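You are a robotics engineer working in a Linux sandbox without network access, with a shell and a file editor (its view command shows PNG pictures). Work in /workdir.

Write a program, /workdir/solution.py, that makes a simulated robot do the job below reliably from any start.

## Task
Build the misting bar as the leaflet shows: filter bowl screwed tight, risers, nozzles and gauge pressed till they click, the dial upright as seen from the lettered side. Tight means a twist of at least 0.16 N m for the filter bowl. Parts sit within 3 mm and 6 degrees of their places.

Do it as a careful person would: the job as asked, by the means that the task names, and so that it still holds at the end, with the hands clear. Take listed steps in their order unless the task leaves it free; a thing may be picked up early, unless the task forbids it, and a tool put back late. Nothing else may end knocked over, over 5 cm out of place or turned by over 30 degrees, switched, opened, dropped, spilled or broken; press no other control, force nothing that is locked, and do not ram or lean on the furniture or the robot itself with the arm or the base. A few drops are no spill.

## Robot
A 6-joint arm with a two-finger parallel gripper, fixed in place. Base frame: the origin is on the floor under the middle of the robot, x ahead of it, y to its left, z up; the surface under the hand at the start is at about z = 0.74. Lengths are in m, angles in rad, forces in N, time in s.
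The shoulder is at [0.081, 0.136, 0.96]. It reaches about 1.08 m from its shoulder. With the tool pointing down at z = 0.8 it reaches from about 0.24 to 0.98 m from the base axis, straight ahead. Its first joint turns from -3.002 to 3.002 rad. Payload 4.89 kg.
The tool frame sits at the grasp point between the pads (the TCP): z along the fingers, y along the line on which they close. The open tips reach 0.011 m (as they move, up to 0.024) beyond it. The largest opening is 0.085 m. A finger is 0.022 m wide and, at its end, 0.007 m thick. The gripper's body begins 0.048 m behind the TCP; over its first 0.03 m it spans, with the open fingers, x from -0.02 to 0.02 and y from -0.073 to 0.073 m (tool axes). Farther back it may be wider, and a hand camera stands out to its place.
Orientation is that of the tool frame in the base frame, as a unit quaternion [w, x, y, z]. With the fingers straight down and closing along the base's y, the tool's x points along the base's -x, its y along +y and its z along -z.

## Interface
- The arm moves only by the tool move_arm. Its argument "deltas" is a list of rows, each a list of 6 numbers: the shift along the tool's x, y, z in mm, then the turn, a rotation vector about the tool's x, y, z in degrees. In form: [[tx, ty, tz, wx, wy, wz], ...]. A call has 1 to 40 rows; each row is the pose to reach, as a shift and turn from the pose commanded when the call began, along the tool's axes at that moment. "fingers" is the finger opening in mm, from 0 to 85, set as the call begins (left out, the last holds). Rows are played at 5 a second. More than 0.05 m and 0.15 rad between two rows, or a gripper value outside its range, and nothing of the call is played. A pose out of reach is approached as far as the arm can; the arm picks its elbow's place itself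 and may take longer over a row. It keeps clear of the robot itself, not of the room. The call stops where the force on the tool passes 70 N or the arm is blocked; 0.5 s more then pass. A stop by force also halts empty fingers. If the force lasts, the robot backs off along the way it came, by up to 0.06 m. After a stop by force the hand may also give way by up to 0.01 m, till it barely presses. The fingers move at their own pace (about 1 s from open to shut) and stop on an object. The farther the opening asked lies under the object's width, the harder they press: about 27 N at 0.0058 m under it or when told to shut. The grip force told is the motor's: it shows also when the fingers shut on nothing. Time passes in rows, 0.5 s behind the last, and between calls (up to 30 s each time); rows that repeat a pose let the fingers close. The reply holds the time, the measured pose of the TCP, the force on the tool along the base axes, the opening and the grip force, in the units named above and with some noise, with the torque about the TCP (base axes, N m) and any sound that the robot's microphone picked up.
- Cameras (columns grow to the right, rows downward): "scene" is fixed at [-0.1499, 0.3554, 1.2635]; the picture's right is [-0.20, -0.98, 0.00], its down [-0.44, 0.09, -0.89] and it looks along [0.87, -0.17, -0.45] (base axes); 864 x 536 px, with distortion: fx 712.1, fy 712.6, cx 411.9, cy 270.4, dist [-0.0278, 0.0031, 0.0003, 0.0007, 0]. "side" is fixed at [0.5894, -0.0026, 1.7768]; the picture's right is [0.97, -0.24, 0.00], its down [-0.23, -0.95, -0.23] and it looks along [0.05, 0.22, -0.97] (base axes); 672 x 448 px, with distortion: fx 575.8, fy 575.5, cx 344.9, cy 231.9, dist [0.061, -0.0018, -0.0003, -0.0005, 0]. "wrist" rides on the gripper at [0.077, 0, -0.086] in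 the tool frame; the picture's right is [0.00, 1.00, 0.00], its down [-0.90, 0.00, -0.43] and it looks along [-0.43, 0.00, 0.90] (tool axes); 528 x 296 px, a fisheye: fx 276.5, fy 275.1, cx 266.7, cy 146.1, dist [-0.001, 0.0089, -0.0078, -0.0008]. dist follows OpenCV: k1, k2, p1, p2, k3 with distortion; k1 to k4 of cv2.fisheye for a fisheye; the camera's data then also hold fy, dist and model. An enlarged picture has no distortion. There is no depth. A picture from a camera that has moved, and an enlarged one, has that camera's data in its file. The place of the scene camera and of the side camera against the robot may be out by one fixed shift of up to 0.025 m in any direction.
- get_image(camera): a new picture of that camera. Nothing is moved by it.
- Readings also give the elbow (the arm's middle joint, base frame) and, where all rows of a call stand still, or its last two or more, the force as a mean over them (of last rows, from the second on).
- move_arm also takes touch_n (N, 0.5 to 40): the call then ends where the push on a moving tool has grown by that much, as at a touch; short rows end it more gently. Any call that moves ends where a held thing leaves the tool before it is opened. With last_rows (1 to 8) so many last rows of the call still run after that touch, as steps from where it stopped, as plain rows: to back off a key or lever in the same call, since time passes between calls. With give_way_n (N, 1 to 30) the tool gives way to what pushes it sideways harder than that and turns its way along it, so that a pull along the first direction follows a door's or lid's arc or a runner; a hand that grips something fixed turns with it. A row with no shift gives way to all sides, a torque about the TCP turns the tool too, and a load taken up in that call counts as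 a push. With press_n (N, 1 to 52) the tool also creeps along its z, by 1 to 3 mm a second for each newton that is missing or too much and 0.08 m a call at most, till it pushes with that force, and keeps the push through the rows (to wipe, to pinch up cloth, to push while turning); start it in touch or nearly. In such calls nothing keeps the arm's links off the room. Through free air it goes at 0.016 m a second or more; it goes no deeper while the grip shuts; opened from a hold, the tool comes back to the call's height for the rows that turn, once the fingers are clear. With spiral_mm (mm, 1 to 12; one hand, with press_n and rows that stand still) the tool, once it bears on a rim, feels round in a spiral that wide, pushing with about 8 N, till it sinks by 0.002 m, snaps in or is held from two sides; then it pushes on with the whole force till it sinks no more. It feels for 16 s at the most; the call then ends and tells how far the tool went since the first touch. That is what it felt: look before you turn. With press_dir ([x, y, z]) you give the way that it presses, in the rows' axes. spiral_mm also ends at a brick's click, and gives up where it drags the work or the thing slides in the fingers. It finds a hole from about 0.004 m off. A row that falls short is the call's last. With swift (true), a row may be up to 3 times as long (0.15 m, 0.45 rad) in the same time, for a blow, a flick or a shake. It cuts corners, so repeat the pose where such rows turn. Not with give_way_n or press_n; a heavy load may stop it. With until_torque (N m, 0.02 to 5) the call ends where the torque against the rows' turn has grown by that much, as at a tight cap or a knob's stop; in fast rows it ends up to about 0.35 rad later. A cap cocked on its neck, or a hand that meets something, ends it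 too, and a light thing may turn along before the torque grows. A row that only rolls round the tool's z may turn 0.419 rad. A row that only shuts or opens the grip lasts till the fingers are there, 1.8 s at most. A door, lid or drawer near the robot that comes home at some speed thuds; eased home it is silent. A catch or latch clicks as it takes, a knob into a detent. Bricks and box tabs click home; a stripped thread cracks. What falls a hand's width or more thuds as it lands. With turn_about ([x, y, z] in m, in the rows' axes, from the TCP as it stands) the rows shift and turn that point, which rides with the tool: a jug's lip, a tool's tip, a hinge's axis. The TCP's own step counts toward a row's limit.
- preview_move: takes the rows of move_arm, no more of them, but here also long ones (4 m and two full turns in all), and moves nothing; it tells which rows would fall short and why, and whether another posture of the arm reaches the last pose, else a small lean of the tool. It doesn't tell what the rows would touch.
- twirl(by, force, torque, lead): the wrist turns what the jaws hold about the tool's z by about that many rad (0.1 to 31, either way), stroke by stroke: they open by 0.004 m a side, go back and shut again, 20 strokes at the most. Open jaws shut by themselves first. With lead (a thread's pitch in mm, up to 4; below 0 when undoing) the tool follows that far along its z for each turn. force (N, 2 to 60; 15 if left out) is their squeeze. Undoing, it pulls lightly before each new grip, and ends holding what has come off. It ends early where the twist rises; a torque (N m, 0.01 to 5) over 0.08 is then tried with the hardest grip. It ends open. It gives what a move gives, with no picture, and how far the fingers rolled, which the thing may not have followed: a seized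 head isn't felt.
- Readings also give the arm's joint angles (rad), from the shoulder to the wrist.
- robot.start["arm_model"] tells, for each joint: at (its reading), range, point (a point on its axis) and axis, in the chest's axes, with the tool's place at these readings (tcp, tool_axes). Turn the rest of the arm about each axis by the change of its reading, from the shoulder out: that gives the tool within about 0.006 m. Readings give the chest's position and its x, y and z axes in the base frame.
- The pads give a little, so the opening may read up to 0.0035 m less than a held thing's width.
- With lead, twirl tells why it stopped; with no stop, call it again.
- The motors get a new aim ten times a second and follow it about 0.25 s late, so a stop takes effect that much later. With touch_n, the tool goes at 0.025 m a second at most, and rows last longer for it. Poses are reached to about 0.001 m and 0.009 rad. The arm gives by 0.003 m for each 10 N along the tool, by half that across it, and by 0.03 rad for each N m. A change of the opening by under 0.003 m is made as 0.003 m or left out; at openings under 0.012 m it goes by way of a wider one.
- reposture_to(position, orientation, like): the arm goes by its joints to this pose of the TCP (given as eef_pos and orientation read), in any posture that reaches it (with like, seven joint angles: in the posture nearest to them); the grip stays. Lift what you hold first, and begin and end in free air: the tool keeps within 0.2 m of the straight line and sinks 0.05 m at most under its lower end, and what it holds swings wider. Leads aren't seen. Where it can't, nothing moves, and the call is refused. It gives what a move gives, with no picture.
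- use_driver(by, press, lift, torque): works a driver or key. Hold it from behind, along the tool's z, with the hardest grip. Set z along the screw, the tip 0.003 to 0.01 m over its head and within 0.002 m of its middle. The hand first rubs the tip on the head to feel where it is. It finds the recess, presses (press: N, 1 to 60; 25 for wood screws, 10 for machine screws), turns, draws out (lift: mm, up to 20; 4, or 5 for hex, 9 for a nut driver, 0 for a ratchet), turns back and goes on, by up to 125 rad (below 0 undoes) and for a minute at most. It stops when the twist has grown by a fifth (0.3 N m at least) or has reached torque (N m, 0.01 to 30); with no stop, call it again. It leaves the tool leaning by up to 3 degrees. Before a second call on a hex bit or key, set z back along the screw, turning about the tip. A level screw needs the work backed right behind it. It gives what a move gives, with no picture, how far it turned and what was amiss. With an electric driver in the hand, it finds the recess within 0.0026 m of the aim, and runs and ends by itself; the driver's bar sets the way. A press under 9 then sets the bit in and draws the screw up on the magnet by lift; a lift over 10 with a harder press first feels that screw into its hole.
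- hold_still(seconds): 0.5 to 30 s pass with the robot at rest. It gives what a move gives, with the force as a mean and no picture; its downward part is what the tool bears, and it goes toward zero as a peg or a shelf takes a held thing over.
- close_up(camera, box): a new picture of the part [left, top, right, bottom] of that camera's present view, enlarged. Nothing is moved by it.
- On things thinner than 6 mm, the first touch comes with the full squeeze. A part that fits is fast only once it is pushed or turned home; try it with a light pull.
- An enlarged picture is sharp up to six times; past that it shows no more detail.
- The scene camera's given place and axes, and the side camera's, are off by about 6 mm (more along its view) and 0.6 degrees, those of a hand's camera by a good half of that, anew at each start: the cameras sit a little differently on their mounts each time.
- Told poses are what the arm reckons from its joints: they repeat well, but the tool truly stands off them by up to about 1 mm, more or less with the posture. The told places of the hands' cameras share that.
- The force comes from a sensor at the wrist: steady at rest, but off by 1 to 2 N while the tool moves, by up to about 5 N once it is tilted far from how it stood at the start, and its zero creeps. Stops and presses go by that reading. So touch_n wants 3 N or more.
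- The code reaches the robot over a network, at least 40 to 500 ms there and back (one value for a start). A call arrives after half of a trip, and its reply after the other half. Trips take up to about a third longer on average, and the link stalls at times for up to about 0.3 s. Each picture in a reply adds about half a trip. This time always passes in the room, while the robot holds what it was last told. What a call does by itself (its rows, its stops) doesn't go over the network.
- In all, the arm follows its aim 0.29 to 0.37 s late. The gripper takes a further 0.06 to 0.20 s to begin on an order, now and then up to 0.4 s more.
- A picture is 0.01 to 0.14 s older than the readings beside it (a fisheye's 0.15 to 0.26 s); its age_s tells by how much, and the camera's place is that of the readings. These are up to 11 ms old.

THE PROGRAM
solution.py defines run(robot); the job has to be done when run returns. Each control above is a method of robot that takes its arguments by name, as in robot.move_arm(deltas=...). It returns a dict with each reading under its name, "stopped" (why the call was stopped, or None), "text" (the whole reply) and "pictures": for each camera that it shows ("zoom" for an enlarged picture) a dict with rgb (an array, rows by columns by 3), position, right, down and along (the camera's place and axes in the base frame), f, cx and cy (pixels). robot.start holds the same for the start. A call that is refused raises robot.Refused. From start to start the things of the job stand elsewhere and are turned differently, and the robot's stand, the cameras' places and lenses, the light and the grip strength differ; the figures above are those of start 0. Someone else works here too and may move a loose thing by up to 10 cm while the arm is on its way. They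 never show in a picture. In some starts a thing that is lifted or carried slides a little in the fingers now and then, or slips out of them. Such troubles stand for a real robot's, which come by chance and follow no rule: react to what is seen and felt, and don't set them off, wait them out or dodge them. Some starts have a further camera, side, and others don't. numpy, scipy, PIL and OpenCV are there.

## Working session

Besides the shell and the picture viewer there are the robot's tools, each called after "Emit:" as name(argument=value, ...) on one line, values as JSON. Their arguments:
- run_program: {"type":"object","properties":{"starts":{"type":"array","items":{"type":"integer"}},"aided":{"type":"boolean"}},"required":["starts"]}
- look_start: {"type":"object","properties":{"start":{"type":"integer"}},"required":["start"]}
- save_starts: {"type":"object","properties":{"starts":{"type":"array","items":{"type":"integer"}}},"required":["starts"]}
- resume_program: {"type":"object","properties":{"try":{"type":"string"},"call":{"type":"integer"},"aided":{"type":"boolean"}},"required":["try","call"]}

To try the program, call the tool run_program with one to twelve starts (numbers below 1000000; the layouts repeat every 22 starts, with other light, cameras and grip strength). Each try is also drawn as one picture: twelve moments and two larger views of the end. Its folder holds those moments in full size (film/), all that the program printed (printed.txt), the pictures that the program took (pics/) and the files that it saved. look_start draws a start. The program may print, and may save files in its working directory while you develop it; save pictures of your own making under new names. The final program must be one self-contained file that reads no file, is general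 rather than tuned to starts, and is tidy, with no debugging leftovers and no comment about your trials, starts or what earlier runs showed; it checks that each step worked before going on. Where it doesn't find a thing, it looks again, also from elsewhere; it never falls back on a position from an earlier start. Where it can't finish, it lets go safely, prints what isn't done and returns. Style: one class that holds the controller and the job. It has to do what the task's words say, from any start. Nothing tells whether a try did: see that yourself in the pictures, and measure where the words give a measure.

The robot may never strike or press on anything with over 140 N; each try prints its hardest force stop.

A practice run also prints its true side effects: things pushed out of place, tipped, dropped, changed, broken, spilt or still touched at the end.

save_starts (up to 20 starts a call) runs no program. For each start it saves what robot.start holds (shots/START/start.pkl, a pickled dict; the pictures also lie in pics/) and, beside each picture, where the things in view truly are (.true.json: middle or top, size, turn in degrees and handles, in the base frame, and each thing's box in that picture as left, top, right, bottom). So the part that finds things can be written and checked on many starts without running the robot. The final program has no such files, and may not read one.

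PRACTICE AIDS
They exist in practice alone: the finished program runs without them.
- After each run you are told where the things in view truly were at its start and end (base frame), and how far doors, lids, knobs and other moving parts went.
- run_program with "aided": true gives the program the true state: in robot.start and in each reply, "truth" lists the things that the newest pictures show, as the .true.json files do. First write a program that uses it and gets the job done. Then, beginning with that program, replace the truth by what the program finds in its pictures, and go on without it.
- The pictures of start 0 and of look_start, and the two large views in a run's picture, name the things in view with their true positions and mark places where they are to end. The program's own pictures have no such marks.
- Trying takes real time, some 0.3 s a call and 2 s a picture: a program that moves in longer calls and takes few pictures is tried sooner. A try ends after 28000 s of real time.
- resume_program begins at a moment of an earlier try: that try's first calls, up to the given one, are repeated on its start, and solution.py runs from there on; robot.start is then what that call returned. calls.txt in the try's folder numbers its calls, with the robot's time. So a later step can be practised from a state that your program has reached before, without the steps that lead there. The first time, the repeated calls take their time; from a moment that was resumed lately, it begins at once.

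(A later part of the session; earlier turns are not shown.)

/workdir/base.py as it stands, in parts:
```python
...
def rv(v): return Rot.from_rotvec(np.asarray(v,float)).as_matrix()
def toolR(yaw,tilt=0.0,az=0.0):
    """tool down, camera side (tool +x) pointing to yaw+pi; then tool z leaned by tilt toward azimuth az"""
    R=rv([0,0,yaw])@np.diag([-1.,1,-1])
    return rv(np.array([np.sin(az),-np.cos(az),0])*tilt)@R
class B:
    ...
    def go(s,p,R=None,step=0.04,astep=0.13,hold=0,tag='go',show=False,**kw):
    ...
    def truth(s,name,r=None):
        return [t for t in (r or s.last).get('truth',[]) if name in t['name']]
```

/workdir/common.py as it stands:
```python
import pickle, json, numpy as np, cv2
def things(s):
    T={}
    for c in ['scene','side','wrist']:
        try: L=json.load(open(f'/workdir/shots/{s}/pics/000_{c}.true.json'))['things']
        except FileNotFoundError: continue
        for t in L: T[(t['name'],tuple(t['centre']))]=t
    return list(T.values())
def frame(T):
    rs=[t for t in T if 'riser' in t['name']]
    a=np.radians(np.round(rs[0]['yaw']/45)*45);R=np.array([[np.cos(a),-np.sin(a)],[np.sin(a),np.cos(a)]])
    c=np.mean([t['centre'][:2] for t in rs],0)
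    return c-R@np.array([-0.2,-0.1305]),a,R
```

Emit:
run_program(starts=[0], aided=true)

```text
start 0: the program ran to its end; ended at 18 s after 10 calls; force stops 0; side effects: none; picture: runs/004_start0/film.png
truly, at the start (base frame, m): nozzle strainer middle [0.87, 0.11, 0.752], turned 108.0 degrees; nozzle strainer middle [0.683, 0.105, 0.752], turned 121.0 degrees; nozzle strainer middle [0.956, 0.25, 0.752], turned 73.0 degrees; nozzle strainer middle [0.803, 0.36, 0.752], turned -39.0 degrees; filter cartridge middle [0.629, 0.128, 0.763], turned 88.0 degrees; blue riser middle [0.536, 0.313, 0.799], turned -45.0 degrees; blue mist nozzle middle [0.398, 0.353, 0.751], turned 58.0 degrees; red riser middle [0.462, 0.386, 0.784], turned -45.0 degrees; red mist nozzle middle [0.667, 0.254, 0.751], turned 3.0 degrees; green riser middle [0.499, 0.349, 0.807], turned -45.0 degrees; green mist nozzle middle [0.591, 0.447, 0.751], turned 101.0 degrees; yellow riser middle [0.573, 0.276, 0.792], turned -45.0 degrees; yellow mist nozzle middle [0.519, 0.384, 0.751], turned -65.0 degrees; pressure gauge middle [0.733, 0.165, 0.761], turned -177.0 degrees; filter bowl middle [0.835, 0.032, 0.762], turned -43.0 degrees; misting manifold middle [0.751, 0.282, 0.77], turned -45.0 degrees
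truly, at the end (base frame, m): nozzle strainer middle [0.87, 0.11, 0.752], turned 108.0 degrees; nozzle strainer middle [0.683, 0.105, 0.752], turned 121.0 degrees; nozzle strainer middle [0.956, 0.25, 0.752], turned 73.0 degrees; nozzle strainer middle [0.803, 0.36, 0.752], turned -39.0 degrees; filter cartridge middle [0.629, 0.128, 0.763], turned 88.0 degrees; blue riser middle [0.536, 0.313, 0.799], turned -45.0 degrees; blue mist nozzle middle [0.398, 0.353, 0.751], turned 58.0 degrees; red riser middle [0.462, 0.386, 0.784], turned -45.0 degrees; red mist nozzle middle [0.667, 0.254, 0.751], turned 3.0 degrees; green riser middle [0.499, 0.349, 0.807], turned -45.0 degrees; green mist nozzle middle [0.591, 0.447, 0.751], turned 101.0 degrees; yellow riser middle [0.573, 0.276, 0.792], turned -45.0 degrees; yellow mist nozzle middle [0.519, 0.384, 0.751], turned -65.0 degrees; pressure gauge middle [0.733, 0.165, 0.761], turned -177.0 degrees; filter bowl middle [0.835, 0.032, 0.762], turned -43.0 degrees; misting manifold middle [0.751, 0.282, 0.77], turned -45.0 degrees
rt': 'row 1 (row 1: joint 3 at its end (1 is at the shoulder); short by 0.145 m and 0.0 rad; no clear posture reaches the last pose from here)', 'truth': [{'name': 'nozzle strainer', 'centre': [0.87, 0.11, 0.752], 'size': [0.012, 0.012, 0.024], 'yaw': 108.0, 'tilt': 0, 'foot_top_z': [0.74, 0.764]}, {'name': 'nozzle strainer', 'centre': [0.683, 0.105, 0.752], 'size': [0.012, 0.012, 0.024], 'yaw': 121.0, 'tilt': 0, 'foot_top_z': [0.74, 0.764]}, {'name': 'nozzle strainer', 'centre': [0.956, 0.25, 0.752], 'size': [0.012, 0.012, 0.024], 'yaw': 73.0, 'tilt': 0, 'foot_top_z': [0.74, 0.764]}, {'name': 'nozzle strainer', 'centre': [0.803, 0.36, 0.752], 'size': [0.012, 0.012, 0.024], 'yaw': -39.0, 'tilt':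 0, 'foot_top_z': [0.74, 0.764]}, {'name': 'filter cartridge', 'centre': [0.629, 0.128, 0.763], 'size': [0.024, 0.024, 0.046], 'yaw': 88.0, 'tilt': 0, 'foot_top_z': [0.74, 0.786]}, {'name': 'blue riser', 'centre': [0.536, 0.313, 0.799], 'size': [0.014, 0.014, 0.099], 'yaw': -45.0, 'tilt': 0, 'foot_top_z': [0.75, 0.849]}, {'name': 'blue mist nozzle', 'centre': [0.398, 0.353, 0.751], 'size': [0.022, 0.022, 0.031], 'yaw': 58.0, 'tilt': 90, 'foot_top_z': [0.74, 0.762]}, {'name': 'red riser', 'centre': [0.462, 0.386, 0.784], 'size': [0.014, 0.014, 0.069], 'yaw': -45.0, 'tilt': 0, 'foot_top_z': [0.75, 0.819]}, {'name': 'red mist nozzle', 'centre': [0.667, 0.254, 0.751], 'size': [0.022, 0.022, 0.031], 'yaw': 3.0, 'tilt': 90, 'foot_top_z': [0.74, 0.762]}, {'name': 'green riser', 'centre': [0.499, 0.349, 0.807], 'size': [0.014, 0.014, 0.114], 'yaw': -45.0, 'tilt': 0, 'foot_top_z': [0.75, 0.864]}, {'name': 'green mist nozzle', 'centre': [0.591, 0.447, 0.751], 'size': [0.022, 0.022, 0.031], 'yaw': 101.0, 'tilt': 90, 'foot_top_z': [0.74, 0.762]}, {'name': 'yellow riser', 'centre': [0.573, 0.276, 0.792], 'size': [0.014, 0.014, 0.084], 'yaw': -45.0, 'tilt': 0, 'foot_top_z': [0.75, 0.834]}, {'name': 'yellow mist nozzle', 'centre': [0.519, 0.384, 0.751], 'size': [0.022, 0.022, 0.031], 'yaw': -65.0, 'tilt': 90, 'foot_top_z': [0.74, 0.762]}, {'name': 'pressure gauge', 'centre': [0.733, 0.165, 0.761], 'size': [0.04, 0.04, 0.042], 'yaw': -177.0, 'tilt': 0, 'foot_top_z': [0.74, 0.782]}, {'name': 'filter bowl', 'centre': [0.835, 0.032, 0.762], 'size': [0.045, 0.045, 0.066], 'yaw': -43.0, 'tilt': 92, 'foot_top_z': [0.738, 0.786]}, {'name': 'misting manifold', 'centre': [0.751, 0.282, 0.77], 'size': [0.365, 0.09, 0.06], 'yaw': -45.0, 'tilt': 0, 'foot_top_z': [0.74, 0.8]}], 'pictures': {}}
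```

```bash
cd /workdir; cut -c1-900 runs/004_start0/printed.txt; ls runs/004_start0/pics
```

```text
/workdir/runs/004_start0 True 2
go | clock: 2.2 ; eef_pos: [0.6804, 0.2112, 0.9597] ; orientation: [0.0, -0.383, 0.924, -0.001] ; force: [-0.8, 0.0, -0.2] ; torque: [0.0, -0.13, 0.0] ; gripper_width: 0.0851 ; gripper_force: 0.0 ; joint angles: [0.122, 0.429, 0.0, 1.518, 1.95, 1.573, -0.661] ; elbow: [0.2351, 0.029, 1.3459] ; joints allow a turn about the tool's z of: [3.665, -2.269] ; chest position: [0.0001, -0.0, 0.96] ; chest axes: [[1.0, 0.0001, 0.0], [-0.0001, 1.0, 0.0], [0.0, 0.0, 1.0]]
['stopped', 'text', 'clock', 'eef_pos', 'orientation', 'force', 'torque', 'gripper_width', 'gripper_force', 'joint angles', 'elbow', "joints allow a turn about the tool's z of", 'chest position', 'chest axes', 'truth', 'pictures'] [] 0.9854915142059326
taken ['stopped', 'text', 'taken', 'truth', 'pictures'] 0.9752304553985596
{'position': array([0.6256, 0.1574, 1.0455]), 'right': array([-0.7058,  0.7084, -0.003 ]), 'down': array([0.6376, 0.637 , 0.4331]), 'along': array([ 0.3087,  0.3038, -0.9013]), 'f': 276.5, 'cx': 266.7, 'cy': 146.1, 'fy': 275.1, 'dist': array([-0.001 ,  0.0089, -0.0078, -0.0008]), 'model': 'fisheye', 'age_s': 0.194}
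2.86 times; it has an f, cx and cy of its own 0.862199068069458
{'position': array([0.6255, 0.1575, 1.0454]), 'right': array([-0.7053,  0.7089, -0.0031]), 'down': array([0.6378, 0.6365, 0.4336]), 'along': array([ 0.3093,  0.3039, -0.9011]), 'f': 790.1, 'cx': 272.5, 'cy': 284.1, 'age_s': 0.201, 'rgb': (528, 528, 3)}
0.55 times; it has an f, cx and cy of its own
{'position': array([0.6255, 0.1575, 1.0454]), 'right': array([-0.7053,  0.7089, -0.0032]), 'down': array([0.6379, 0.6365, 0.4336]), 'along': array([ 0.3094,  0.3038, -0.9011]), 'f': 153.2, 'cx': 270.3, 'cy': 261.0, 'age_s': 0.175, 'rgb': (528, 528, 3)}
1.36 times; it has an f, cx and cy of its own
{'position': array([0.6255, 0.1575, 1.0455]), 'right': array([-0.7053,  0.7089, -0.0031]), 'down': array([0.6379, 0.6365, 0.4335]), 'along': array([ 0.3093,  0.3038, -0.9011]), 'f': 377.0, 'cx': 657.4, 'cy': 478.7, 'age_s': 0.182, 'rgb': (528, 528, 3)}
3.36 times; it has an f, cx and cy of its own
{'position': array([0.6255, 0.1575, 1.0454]), 'right': array([-0.7053,  0.7089, -0.0031]), 'down': array([0.6379, 0.6365, 0.4335]), 'along': array([ 0.3093,  0.3038, -0.9011]), 'f': 928.6, 'cx': 270.3, 'cy': -13.3, 'age_s': 0.189, 'rgb': (528, 528, 3)}
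grip | clock: 6.7 ; eef_pos: [0.6802, 0.2109, 0.9598] ; orientation: [0.001, -0.381, 0.924, -0.001] ; force: [-0.3, 0.0, -1.0] ; mean force: [-0.18, 0.02, -0.83] ; torque: [-0.01, -0.05, 0.0] ; gripper_width: 0.0 ; gripper_force: 21.2 ; joint angles: [0.122, 0.428, 0.0, 1.522, 1.953, 1.571, -0.66] ; elbow: [0.2338, 0.0281, 1.347] ; joints allow a turn about the tool's z of: [3.665, -2.269] ; chest position: [-0.0, -0.0, 0.96] ; chest axes: [[1.0, 0.0, 0.0], [0.0, 1.0, 0.0], [0.0, 0.0, 1.0]]
0.9066176414489746
clock: 17.9
eef_pos: [0.6802, 0.2109, 0.9598]
orientation: [0.001, -0.381, 0.924, -0.001]
force: [-0.2, -0.1, -0.9]
mean force: [-0.19, 0.0, -0.83]
torque: [0.01, -0.03, -0.01]
gripper_width: 0.0
gripper_force: 20.7
joint angles: [0.122, 0.428, 0.0, 1.522, 1.953, 1.571, -0.66]
elbow: [0.2338, 0.0281, 1.347]
chest position: [-0.0, -0.0, 0.96]
chest axes: [[1.0, 0.0, 0.0], [0.0, 1.0, 0.0], [0.0, 0.0, 1.0]] 3.7967658042907715
{'stopped': None, 'text': 'would fall short: row 1 (row 1: joint 3 at its end (1 is at the shoulder); short by 0.145 m and 0.0 rad; no clear posture reaches the last pose from here)', 'would fall short': 'row 1 (row 1: joint 3 at its end (1 is at the shoulder); short by 0.145 m and 0.0 rad; no clear posture reaches the last pose from here)', 'truth': [{'name': 'nozzle strainer', 'centre': [0.87, 0.11, 0.752], 'size': [0.012, 0.012, 0.024], 'yaw': 108.0, 'tilt': 0, 'foot_top_z': [0.74, 0.764]}, {'name': 'nozzle strainer', 'centre': [0.683, 0.105, 0.752], 'size': [0.012, 0.012, 0.024], 'yaw': 121.0, 'tilt': 0, 'foot_top_z': [0.74, 0.764]}, {'name': 'nozzle strainer', 'centre': [0.956, 0.25, 0.752], 'size': [0.012, 0.012, 0.024], 'yaw': 73.0, 'tilt': 0, 'foot_top_z': [0.74, 0.764]}, {'name': 'nozzle strainer', 'centre': [0.803, 0.36, 0.752], 'size':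 [0.012, 0.012, 0.024], 'yaw': -39.0, 'til
000_scene.json
000_scene.png
000_side.json
000_side.png
000_wrist.json
000_wrist.png
002_wrist.json
002_wrist.png
003_zoom.json
003_zoom.png
004_zoom.json
004_zoom.png
005_zoom.json
005_zoom.png
006_zoom.json
006_zoom.png
009_wrist.json
009_wrist.png
```

```bash
cd /workdir; cat > mont.py <<'E'
import sys, cv2, numpy as np
def mont(ims,cols,out,scale=1):
    ims=[cv2.imread(i) if isinstance(i,str) else i for i in ims]
    if scale!=1: ims=[cv2.resize(i,None,fx=scale,fy=scale,interpolation=cv2.INTER_AREA if scale<1 else cv2.INTER_CUBIC) for i in ims]
    h=max(i.shape[0] for i in ims); w=max(i.shape[1] for i in ims)
    rows=(len(ims)+cols-1)//cols
    M=np.zeros((rows*h,cols*w,3),np.uint8)
    for k,i in enumerate(ims): M[k//cols*h:k//cols*h+i.shape[0],k%cols*w:k%cols*w+i.shape[1]]=i
    cv2.imwrite(out,M)
if __name__=='__main__':
    mont(sys.argv[3:],int(sys.argv[1]),'/workdir/pics/m.png',float(sys.argv[2]))
E
cd runs/004_start0/pics; python3 /workdir/mont.py 3 1 002_wrist.png 009_wrist.png 003_zoom.png 004_zoom.png 005_zoom.png 006_zoom.png
```

```text
(no output)
```

View /workdir/pics/m.png

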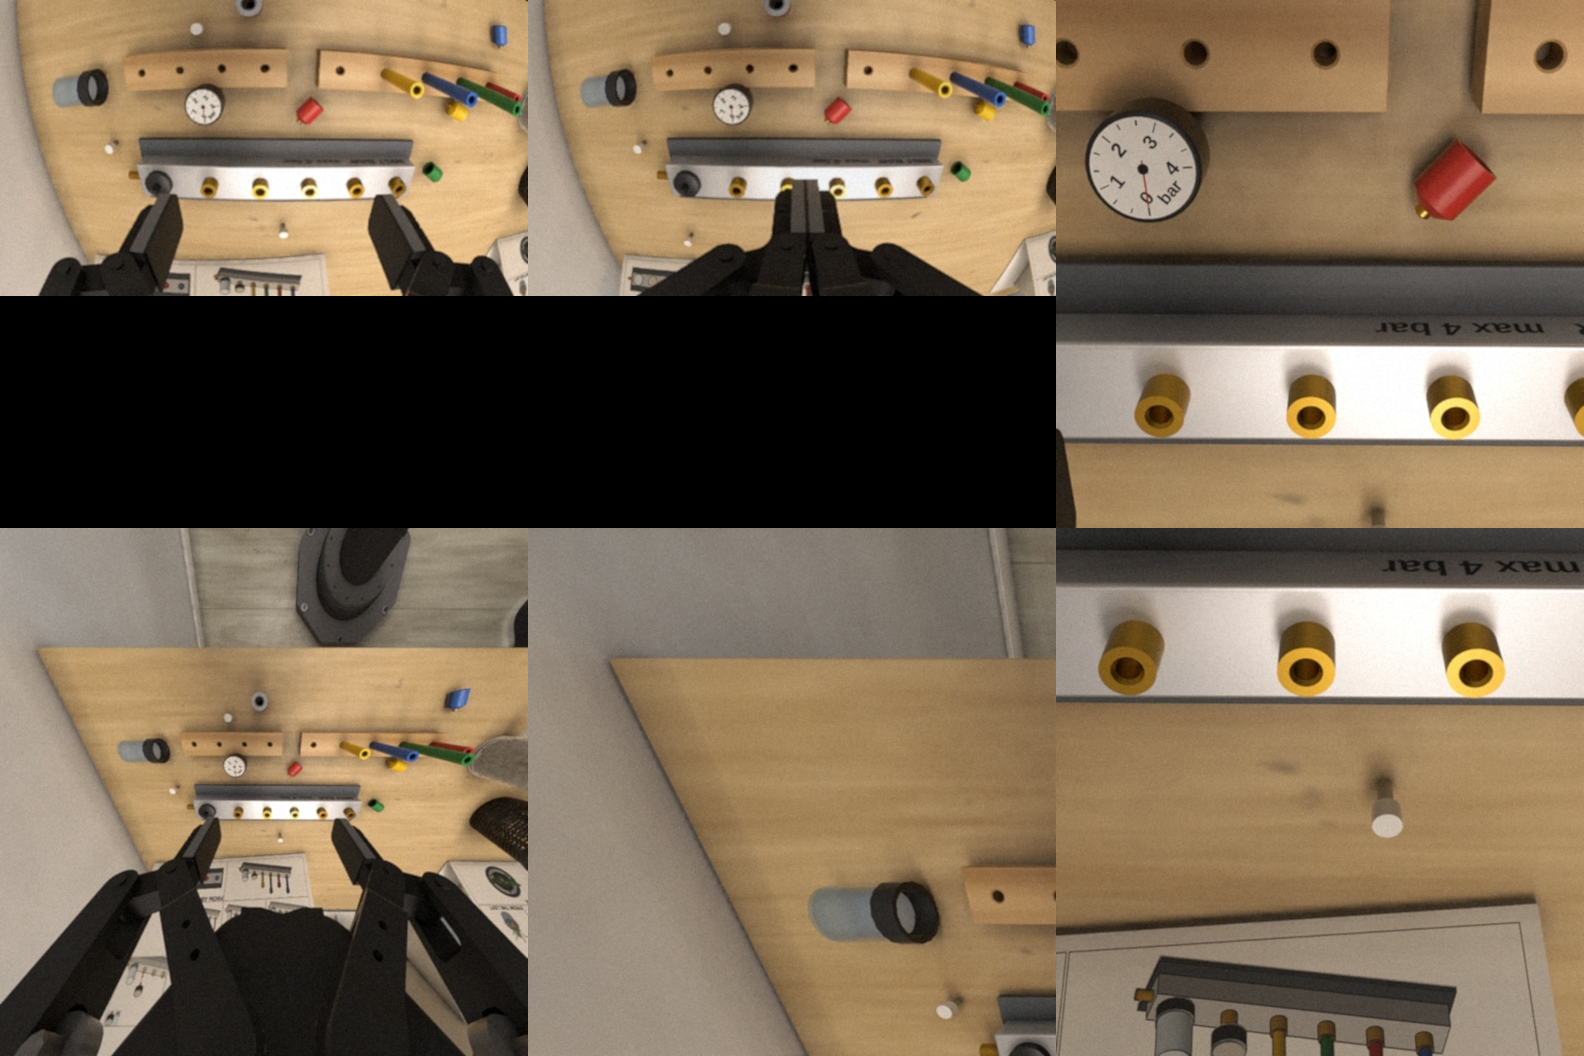

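```bash
cd /workdir; cat >> base.py <<'E'
    def zoom(s,cam,P,half):
        c=s.r.start['pictures'][cam]
        if cam=='wrist':
            pos=s.p+s.R@np.array([0.077,0,-0.086]); M=s.R@np.array([[0,1,0],[-0.9026,0,-0.4304],[-0.4304,0,0.9026]]).T
        else: pos=c['position']; M=np.array([c['right'],c['down'],c['along']]).T
        q=M.T@(np.array(P)-pos); d=np.linalg.norm(q)
        if cam=='wrist':
            r=np.hypot(q[0],q[1]); th=np.arctan2(r,q[2]); u=q[:2]/max(r,1e-9)*th
        else: u=q[:2]/q[2]
        u=u*c['f']+[c['cx'],c['cy']]; h=half/d*c['f']
        H,W=c['rgb'].shape[:2]
        box=[max(0,u[0]-h),max(0,u[1]-h),min(W,u[0]+h),min(H,u[1]+h)]
        return s.r.close_up(camera=cam,box=[int(round(x)) for x in box])
    def view(s,P,dist,yaw,tilt=0,az=0,safe=0.98):
        R=toolR(yaw,tilt,az)
        p=np.array(P)-R@(np.array([0.077,0,-0.086])+dist*np.array([-0.4304,0,0.9026]))
        s.go([s.p[0],s.p[1],safe]); s.go([p[0],p[1],safe],R); s.go(p,R,hold=4)
E
cat > /tmp/t.py <<'E'
def run(robot):
    b=B(robot)
    o=np.array([0.388,-0.504,0.74]); a=np.radians(-135); Rb=rv([0,0,a])
    W=lambda x,y,z: o+Rb@np.array([x,y,z])
    T=robot.start['truth']
    for n in ['cartridge','gauge','bowl','red mist','strainer','yellow riser']:
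        t=b.truth(n,robot.start)[0]; b.zoom('scene',t['centre'],0.04)
    b.zoom('scene',W(0.14,0,0.05),0.04); b.zoom('scene',W(-0.14,0,0.05),0.04)
    for P,yaw,tilt in [(W(0.14,0,0.05),90,0),(W(0.14,0,0.05),90,35),(W(-0.03,0,0.05),90,0),(W(-0.03,0,0.05),90,35),(W(-0.032,-0.204,0.03),90,0),(W(-0.032,-0.204,0.03),0,25),(W(0.248,-0.124,0.02),90,0),(W(0.248,-0.124,0.02),0,10),(W(-0.331,0.012,0.03),180,-10),(W(-0.331,0.012,0.03),180,35),(W(0.001,0.128,0.01),90,0),(W(0.001,0.128,0.01),180,20),(W(0.194,0.136,0.012),90,30),(W(-0.122,-0.13,0.09),90,0)]:
        y=a+np.radians(yaw)
        b.view(P,0.19,y,np.radians(tilt),y)
        b.zoom('wrist',P,0.045)
E
cat base.py /tmp/t.py > solution.py
```

```text
(no output)
```

Emit:
run_program(starts=[3], aided=true)

```text
start 3: the program ran to its end; ended at 96 s after 64 calls; force stops 0; side effects: none; picture: runs/005_start3/film.png
truly, at the start (base frame, m): nozzle strainer middle [0.347, -0.737, 0.752], turned -16.0 degrees; nozzle strainer middle [0.223, -0.758, 0.752], turned 78.0 degrees; nozzle strainer middle [0.365, -0.42, 0.752], turned -66.0 degrees; nozzle strainer middle [0.26, -0.794, 0.752], turned 18.0 degrees; filter cartridge middle [0.266, -0.337, 0.763], turned -102.0 degrees; blue riser middle [0.419, -0.288, 0.799], turned -135.0 degrees; blue mist nozzle middle [0.645, -0.373, 0.751], turned -121.0 degrees; red riser middle [0.492, -0.215, 0.784], turned -135.0 degrees; red mist nozzle middle [0.345, -0.27, 0.751], turned 91.0 degrees; green riser middle [0.455, -0.252, 0.807], turned -135.0 degrees; green mist nozzle middle [0.514, -0.305, 0.751], turned 63.0 degrees; yellow riser middle [0.382, -0.325, 0.792], turned -135.0 degrees; yellow mist nozzle middle [0.478, -0.595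, 0.751], turned -20.0 degrees; pressure gauge middle [0.63, -0.278, 0.761], turned -90.0 degrees; filter bowl middle [0.125, -0.591, 0.762], turned 137.0 degrees; pumice jug middle [0.599, -0.117, 0.803], turned 135.0 degrees
truly, at the end (base frame, m): nozzle strainer middle [0.347, -0.737, 0.752], turned -16.0 degrees; nozzle strainer middle [0.223, -0.758, 0.752], turned 78.0 degrees; nozzle strainer middle [0.365, -0.42, 0.752], turned -66.0 degrees; nozzle strainer middle [0.26, -0.794, 0.752], turned 18.0 degrees; filter cartridge middle [0.199, -0.409, 0.763], turned -105.0 degrees; blue riser middle [0.419, -0.288, 0.799], turned -135.0 degrees; blue mist nozzle middle [0.645, -0.373, 0.751], turned -121.0 degrees; red riser middle [0.492, -0.215, 0.784], turned -135.0 degrees; red mist nozzle middle [0.345, -0.27, 0.751], turned 91.0 degrees; green riser middle [0.455, -0.252, 0.807], turned -135.0 degrees; green mist nozzle middle [0.514, -0.305, 0.751], turned 63.0 degrees; yellow riser middle [0.382, -0.325, 0.792], turned -135.0 degrees; yellow mist nozzle middle [0.478, -0.595, 0.751], turned -20.0 degrees; pressure gauge middle [0.63, -0.278, 0.761], turned -90.0 degrees; filter bowl middle [0.125, -0.591, 0.762], turned 137.0 degrees; misting manifold middle [0.388, -0.503, 0.77], turned -135.0 degrees
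0.0 stop None []
go t 38.8 p [0.2951, -0.3084, 0.98] F [0.2, 0.5, 0.5] T [-0.04, 0.02, 0.01] w 0.0851 0.1 stop None []
go t 42.1 p [0.1218, -0.5885, 0.9801] F [0.3, 0.3, -0.4] T [-0.03, 0.04, 0.03] w 0.0851 0.0 stop None []
go t 44.4 p [0.1217, -0.5888, 0.8458] F [0.4, 0.0, 0.4] T [-0.01, 0.03, 0.05] w 0.0851 0.1 stop None []
go t 46.0 p [0.1221, -0.5879, 0.9806] F [0.1, 0.0, -0.2] T [-0.01, 0.02, 0.03] w 0.0851 0.0 stop None []
go t 49.3 p [0.1386, -0.5783, 0.9802] F [0.1, 0.4, 0.5] T [-0.07, 0.01, 0.03] w 0.0851 0.0 stop None []
go t 51.6 p [0.139, -0.578, 0.8434] F [0.1, 0.4, 0.6] T [-0.06, 0.02, 0.02] w 0.0851 0.0 stop None []
go t 53.3 p [0.1388, -0.5776, 0.9802] F [0.3, 0.5, 0.2] T [-0.08, 0.06, 0.03] w 0.0851 0.2 stop None []
go t 59.0 p [0.6378, -0.2708, 0.9803] F [0.1, 0.3, 0.1] T [-0.01, -0.01, 0.03] w 0.0851 0.1 stop None []
go t 61.3 p [0.6374, -0.2715, 0.8551] F [0.5, 0.6, 0.4] T [-0.09, 0.08, 0.04] w 0.0851 0.1 stop None []
go t 63.0 p [0.6376, -0.2712, 0.98] F [0.1, 0.5, -0.1] T [-0.08, 0.03, 0.02] w 0.0851 0.1 stop None []
go t 65.1 p [0.5932, -0.3165, 0.9802] F [0.0, -0.7, 0.2] T [0.06, 0.02, 0.03] w 0.0851 0.2 stop None []
go t 67.4 p [0.593, -0.3165, 0.8374] F [0.1, -0.3, 0.1] T [0.03, -0.01, 0.05] w 0.0851 0.0 stop None []
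go t 69.0 p [0.5927, -0.3161, 0.9806] F [0.4, -0.9, 0.0] T [0.12, 0.04, 0.06] w 0.0851 0.0 stop None []
go t 72.3 p [0.4742, -0.5925, 0.9804] F [0.2, 0.3, 0.0] T [-0.04, 0.05, 0.01] w 0.0851 0.0 stop None []
go t 74.6 p [0.4747, -0.5922, 0.8361] F [0.0, 0.2, 0.0] T [-0.03, 0.0, 0.01] w 0.0851 0.1 stop None []
go t 76.3 p [0.4746, -0.5918, 0.98] F [0.4, 0.8, -0.1] T [-0.12, 0.06, 0.02] w 0.0851 0.0 stop None []
go t 79.6 p [0.4539, -0.6193, 0.9801] F [0.1, -0.1, 0.1] T [0.01, 0.02, 0.03] w 0.0851 0.0 stop None []
go t 81.9 p [0.4541, -0.6191, 0.8286] F [0.4, -0.1, 0.1] T [0.01, 0.07, 0.05] w 0.0851 0.0 stop None []
go t 83.5 p [0.4541, -0.6191, 0.9802] F [0.5, 0.1, -0.1] T [0.0, 0.06, 0.04] w 0.0851 0.0 stop None []
go t 86.8 p [0.3136, -0.704, 0.98] F [0.6, 0.0, 0.7] T [0.02, 0.11, 0.02] w 0.0851 0.1 stop None []
go t 89.1 p [0.3139, -0.704, 0.8243] F [0.6, -0.5, 1.0] T [0.06, 0.11, 0.0] w 0.0851 0.1 stop None []
go t 90.8 p [0.3137, -0.704, 0.9805] F [0.8, -0.6, 0.4] T [0.07, 0.11, 0.01] w 0.0851 0.0 stop None []
go t 93.5 p [0.379, -0.3221, 0.9797] F [0.1, 0.1, 0.4] T [-0.02, 0.01, 0.02] w 0.0851 0.1 stop None []
go t 95.4 p [0.3793, -0.3221, 0.9153] F [0.7, 0.2, 0.7] T [-0.04, 0.11, 0.04] w 0.0851 0.0 stop None []
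```

```bash
cd /workdir/runs/005_start3/pics; ls *zoom.png | tr '\n' ' '; python3 /workdir/mont.py 3 0.65 00[1-8]_zoom.png; cp /workdir/pics/m.png /workdir/pics/m1.png;  python3 /workdir/mont.py 4 0.8 0[1-9]?_zoom.png
```

```text
001_zoom.png 002_zoom.png 003_zoom.png 004_zoom.png 005_zoom.png 006_zoom.png 007_zoom.png 008_zoom.png 013_zoom.png 018_zoom.png 023_zoom.png 028_zoom.png 033_zoom.png 038_zoom.png 043_zoom.png 048_zoom.png 053_zoom.png 058_zoom.png 063_zoom.png 068_zoom.png 073_zoom.png 078_zoom.png 
```

View /workdir/pics/m1.png

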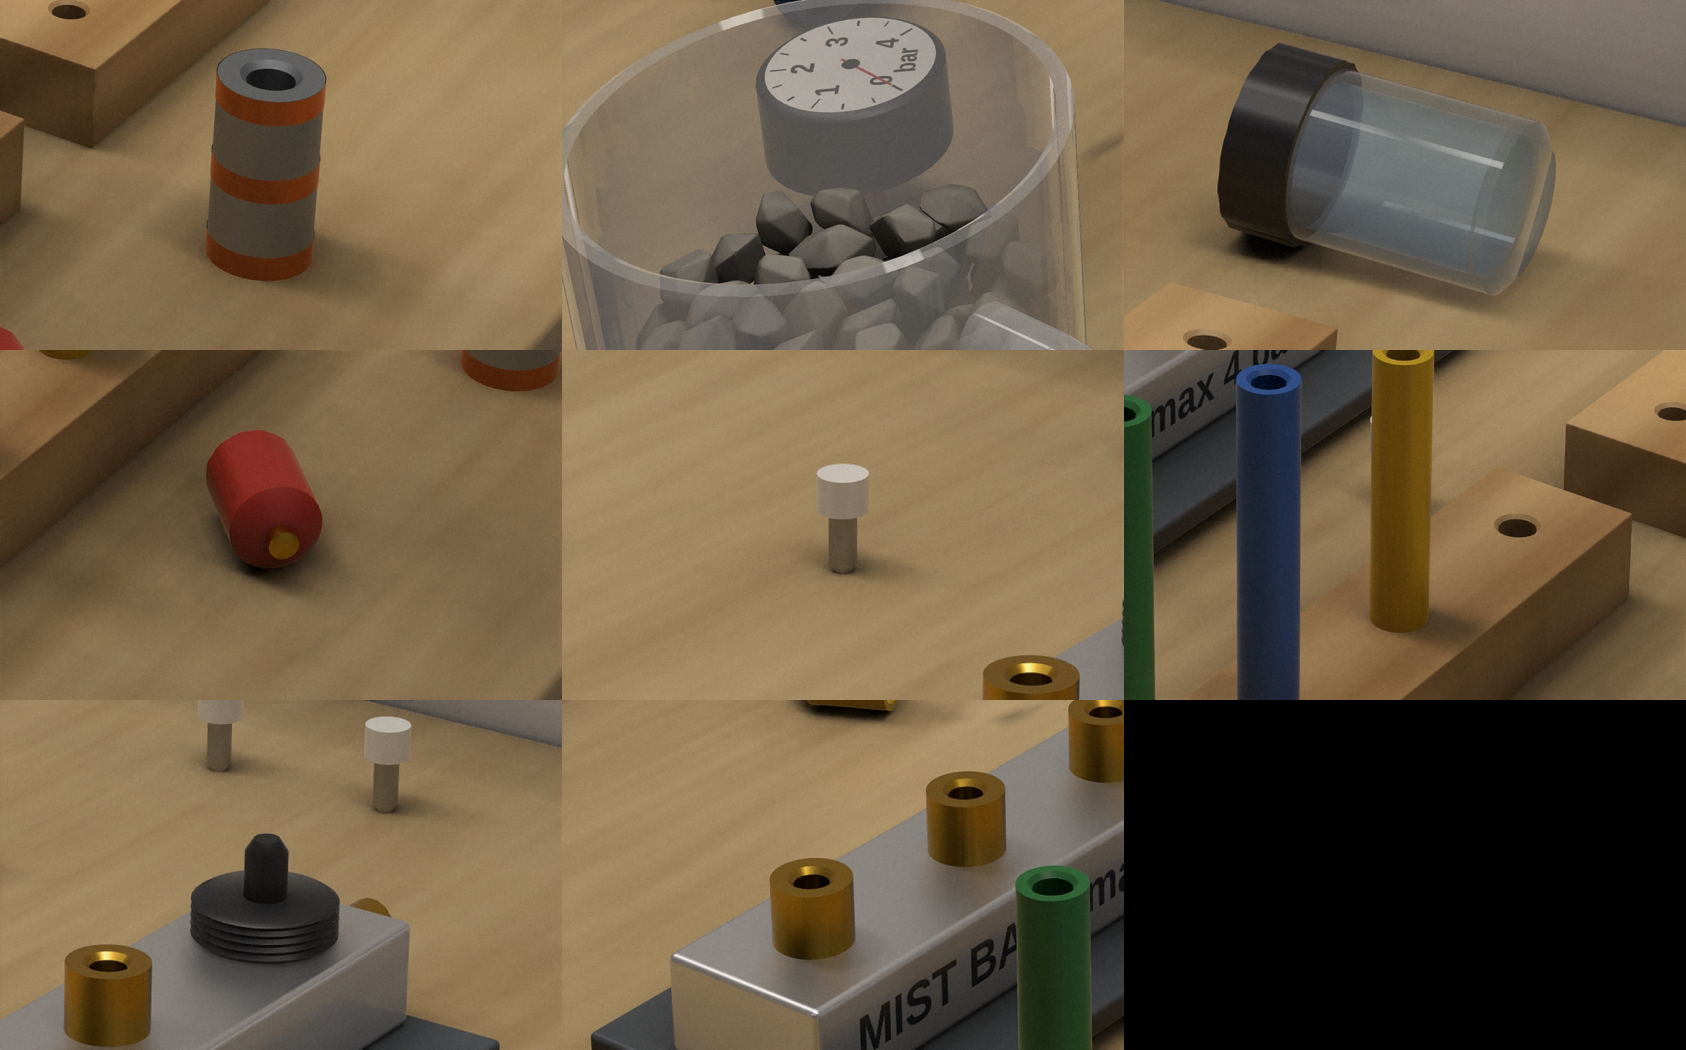

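View /workdir/pics/m.png

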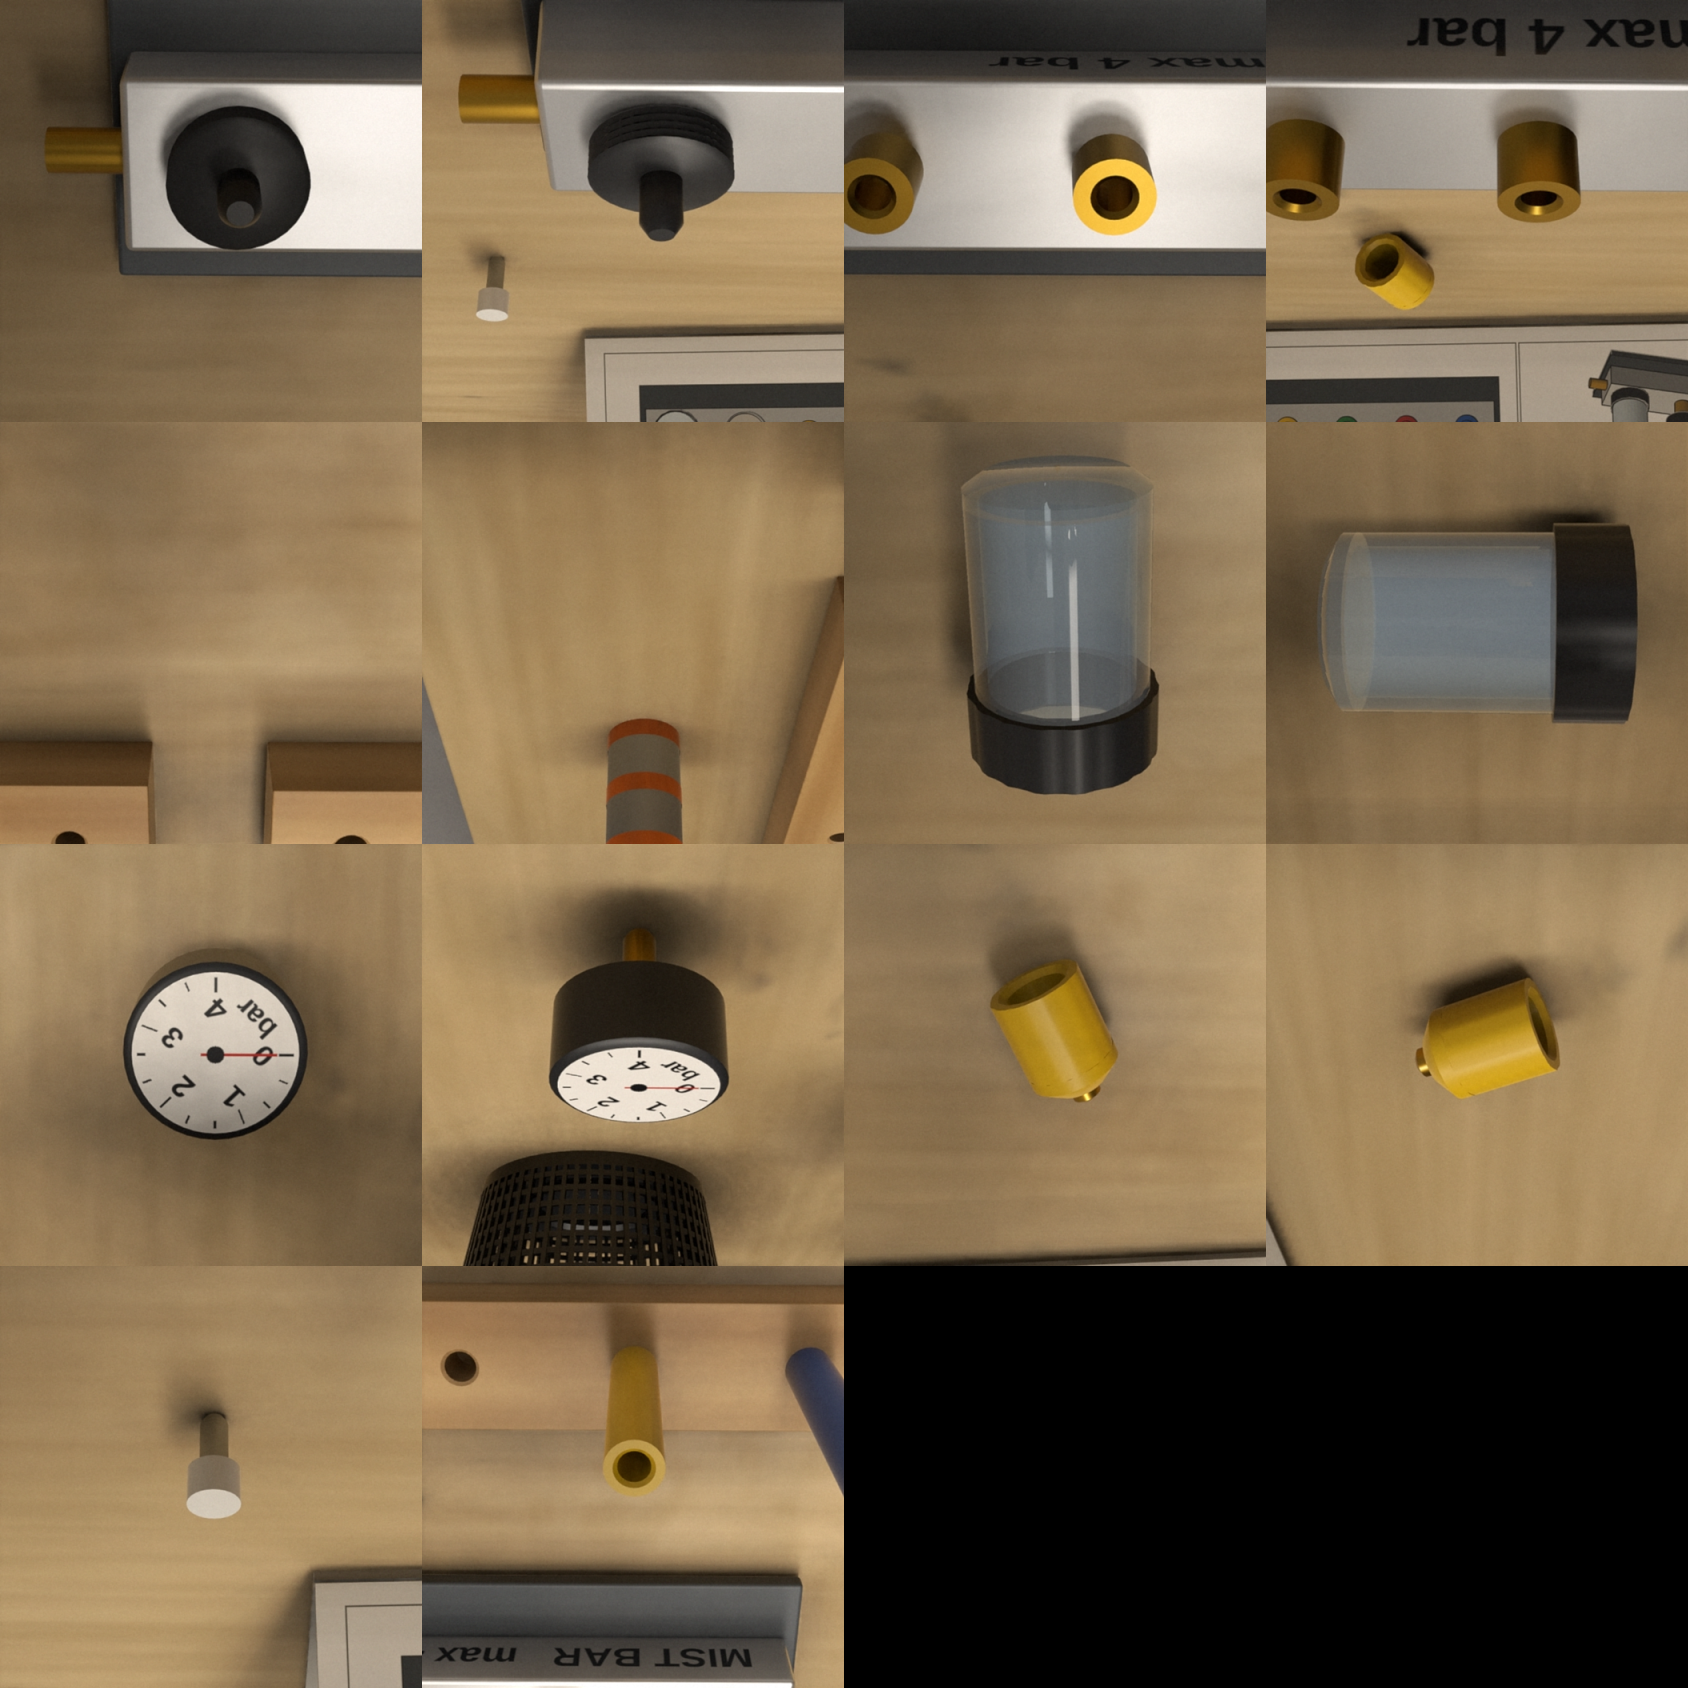

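```bash
cd /workdir
cat > vis0.py <<'E'
import json, numpy as np, cv2
from scipy.spatial.transform import Rotation as Rot
from scipy.ndimage import map_coordinates
from scipy.optimize import least_squares
def rv(v): return Rot.from_rotvec(np.asarray(v,float)).as_matrix()
def load(path):
    c=json.load(open(path[:-4]+'.json')); c['rgb']=cv2.imread(path)[...,::-1].copy(); return c
def cam(c,cal=np.zeros(6)):
    M=np.array([c['right'],c['down'],c['along']]); u,_,vt=np.linalg.svd(M); M=u@vt
    return np.array(c['position'])+M.T@cal[:3], rv(cal[3:])@M
def proj(c,P,cal=np.zeros(6)):
    C,M=cam(c,cal); q=(P-C)@M.T
    return q[...,:2]/q[...,2:]*c['f']+[c['cx'],c['cy']]
def ray(c,uv,cal=np.zeros(6)):
    C,M=cam(c,cal); d=np.r_[(np.array(uv)-[c['cx'],c['cy']])/c['f'],1]@M
    return C,d/np.linalg.norm(d)
def basis(a):
    e=np.cross(a,[0.3,0.9,0.1]); e/=np.linalg.norm(e); return e,np.cross(a,e)
def ring(P,a,h,r,n=60):
    e,f=basis(a); t=np.linspace(0,2*np.pi,n,endpoint=False)[:,None]
    return P+a*h+r*(np.cos(t)*e+np.sin(t)*f)
E
cat > /tmp/a.py <<'E'
import sys; sys.path.insert(0,'/workdir')
from vis0 import *
import pickle
for s in [0,1,3,8,13,20]:
    d=pickle.load(open(f'/workdir/shots/{s}/start.pkl','rb')); m=d['arm_model']; print(d['chest position'],m['range'],np.round(m['point'][:2],4).tolist())
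from mont import mont
D='/workdir/runs/005_start3/pics/'
ims=[]
for n in ['013','018','023','028']:
    im=cv2.imread(D+n+'_zoom.png'); im=cv2.resize(im,None,fx=1.5,fy=1.5,interpolation=cv2.INTER_CUBIC)
    for k in range(0,528,50):
        cv2.line(im,(int(k*1.5),0),(int(k*1.5),8),(0,255,0)); cv2.line(im,(0,int(k*1.5)),(8,int(k*1.5)),(0,255,0))
    ims.append(im)
mont(ims,2,'/workdir/pics/m.png')
E
python3 /tmp/a.py
```

```text
[-0.0, -0.0, 0.96] [[-2.96706, 2.96706], [-1.65806, 1.95477], [0.0, 0.0], [0.03491, 2.86234], [-1.15192, 4.76475], [-2.96706, 2.96706], [-3.05433, 3.05433]] [[0.06, 0.0, 0.0], [0.0806, 0.1365, 0.0]]
[-0.0, -0.0001, 0.9601] [[-2.96706, 2.96706], [-1.65806, 1.95477], [0.0, 0.0], [0.03491, 2.86234], [-1.15192, 4.76475], [-2.96706, 2.96706], [-3.05433, 3.05433]] [[0.06, 0.0, 0.0], [-0.0758, -0.0247, 0.0]]
[-0.0001, 0.0, 0.96] [[-2.96706, 2.96706], [-1.65806, 1.95477], [0.0, 0.0], [0.03491, 2.86234], [-1.15192, 4.76475], [-2.96706, 2.96706], [-3.05433, 3.05433]] [[0.06, 0.0, 0.0], [0.1537, 0.1013, 0.0]]
[-0.0001, 0.0, 0.9601] [[-2.96706, 2.96706], [-1.65806, 1.95477], [0.0, 0.0], [0.03491, 2.86234], [-1.15192, 4.76475], [-2.96706, 2.96706], [-3.05433, 3.05433]] [[0.06, 0.0, 0.0], [0.1875, 0.0528, 0.0]]
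[-0.0001, -0.0001, 0.9599] [[-2.96706, 2.96706], [-1.65806, 1.95477], [0.0, 0.0], [0.03491, 2.86234], [-1.15192, 4.76475], [-2.96706, 2.96706], [-3.05433, 3.05433]] [[0.06, 0.0, 0.0], [0.1959, -0.024, 0.0]]
[-0.0001, 0.0, 0.96] [[-2.96706, 2.96706], [-1.65806, 1.95477], [0.0, 0.0], [0.03491, 2.86234], [-1.15192, 4.76475], [-2.96706, 2.96706], [-3.05433, 3.05433]] [[0.06, 0.0, 0.0], [0.0428, 0.1369, 0.0]]
```

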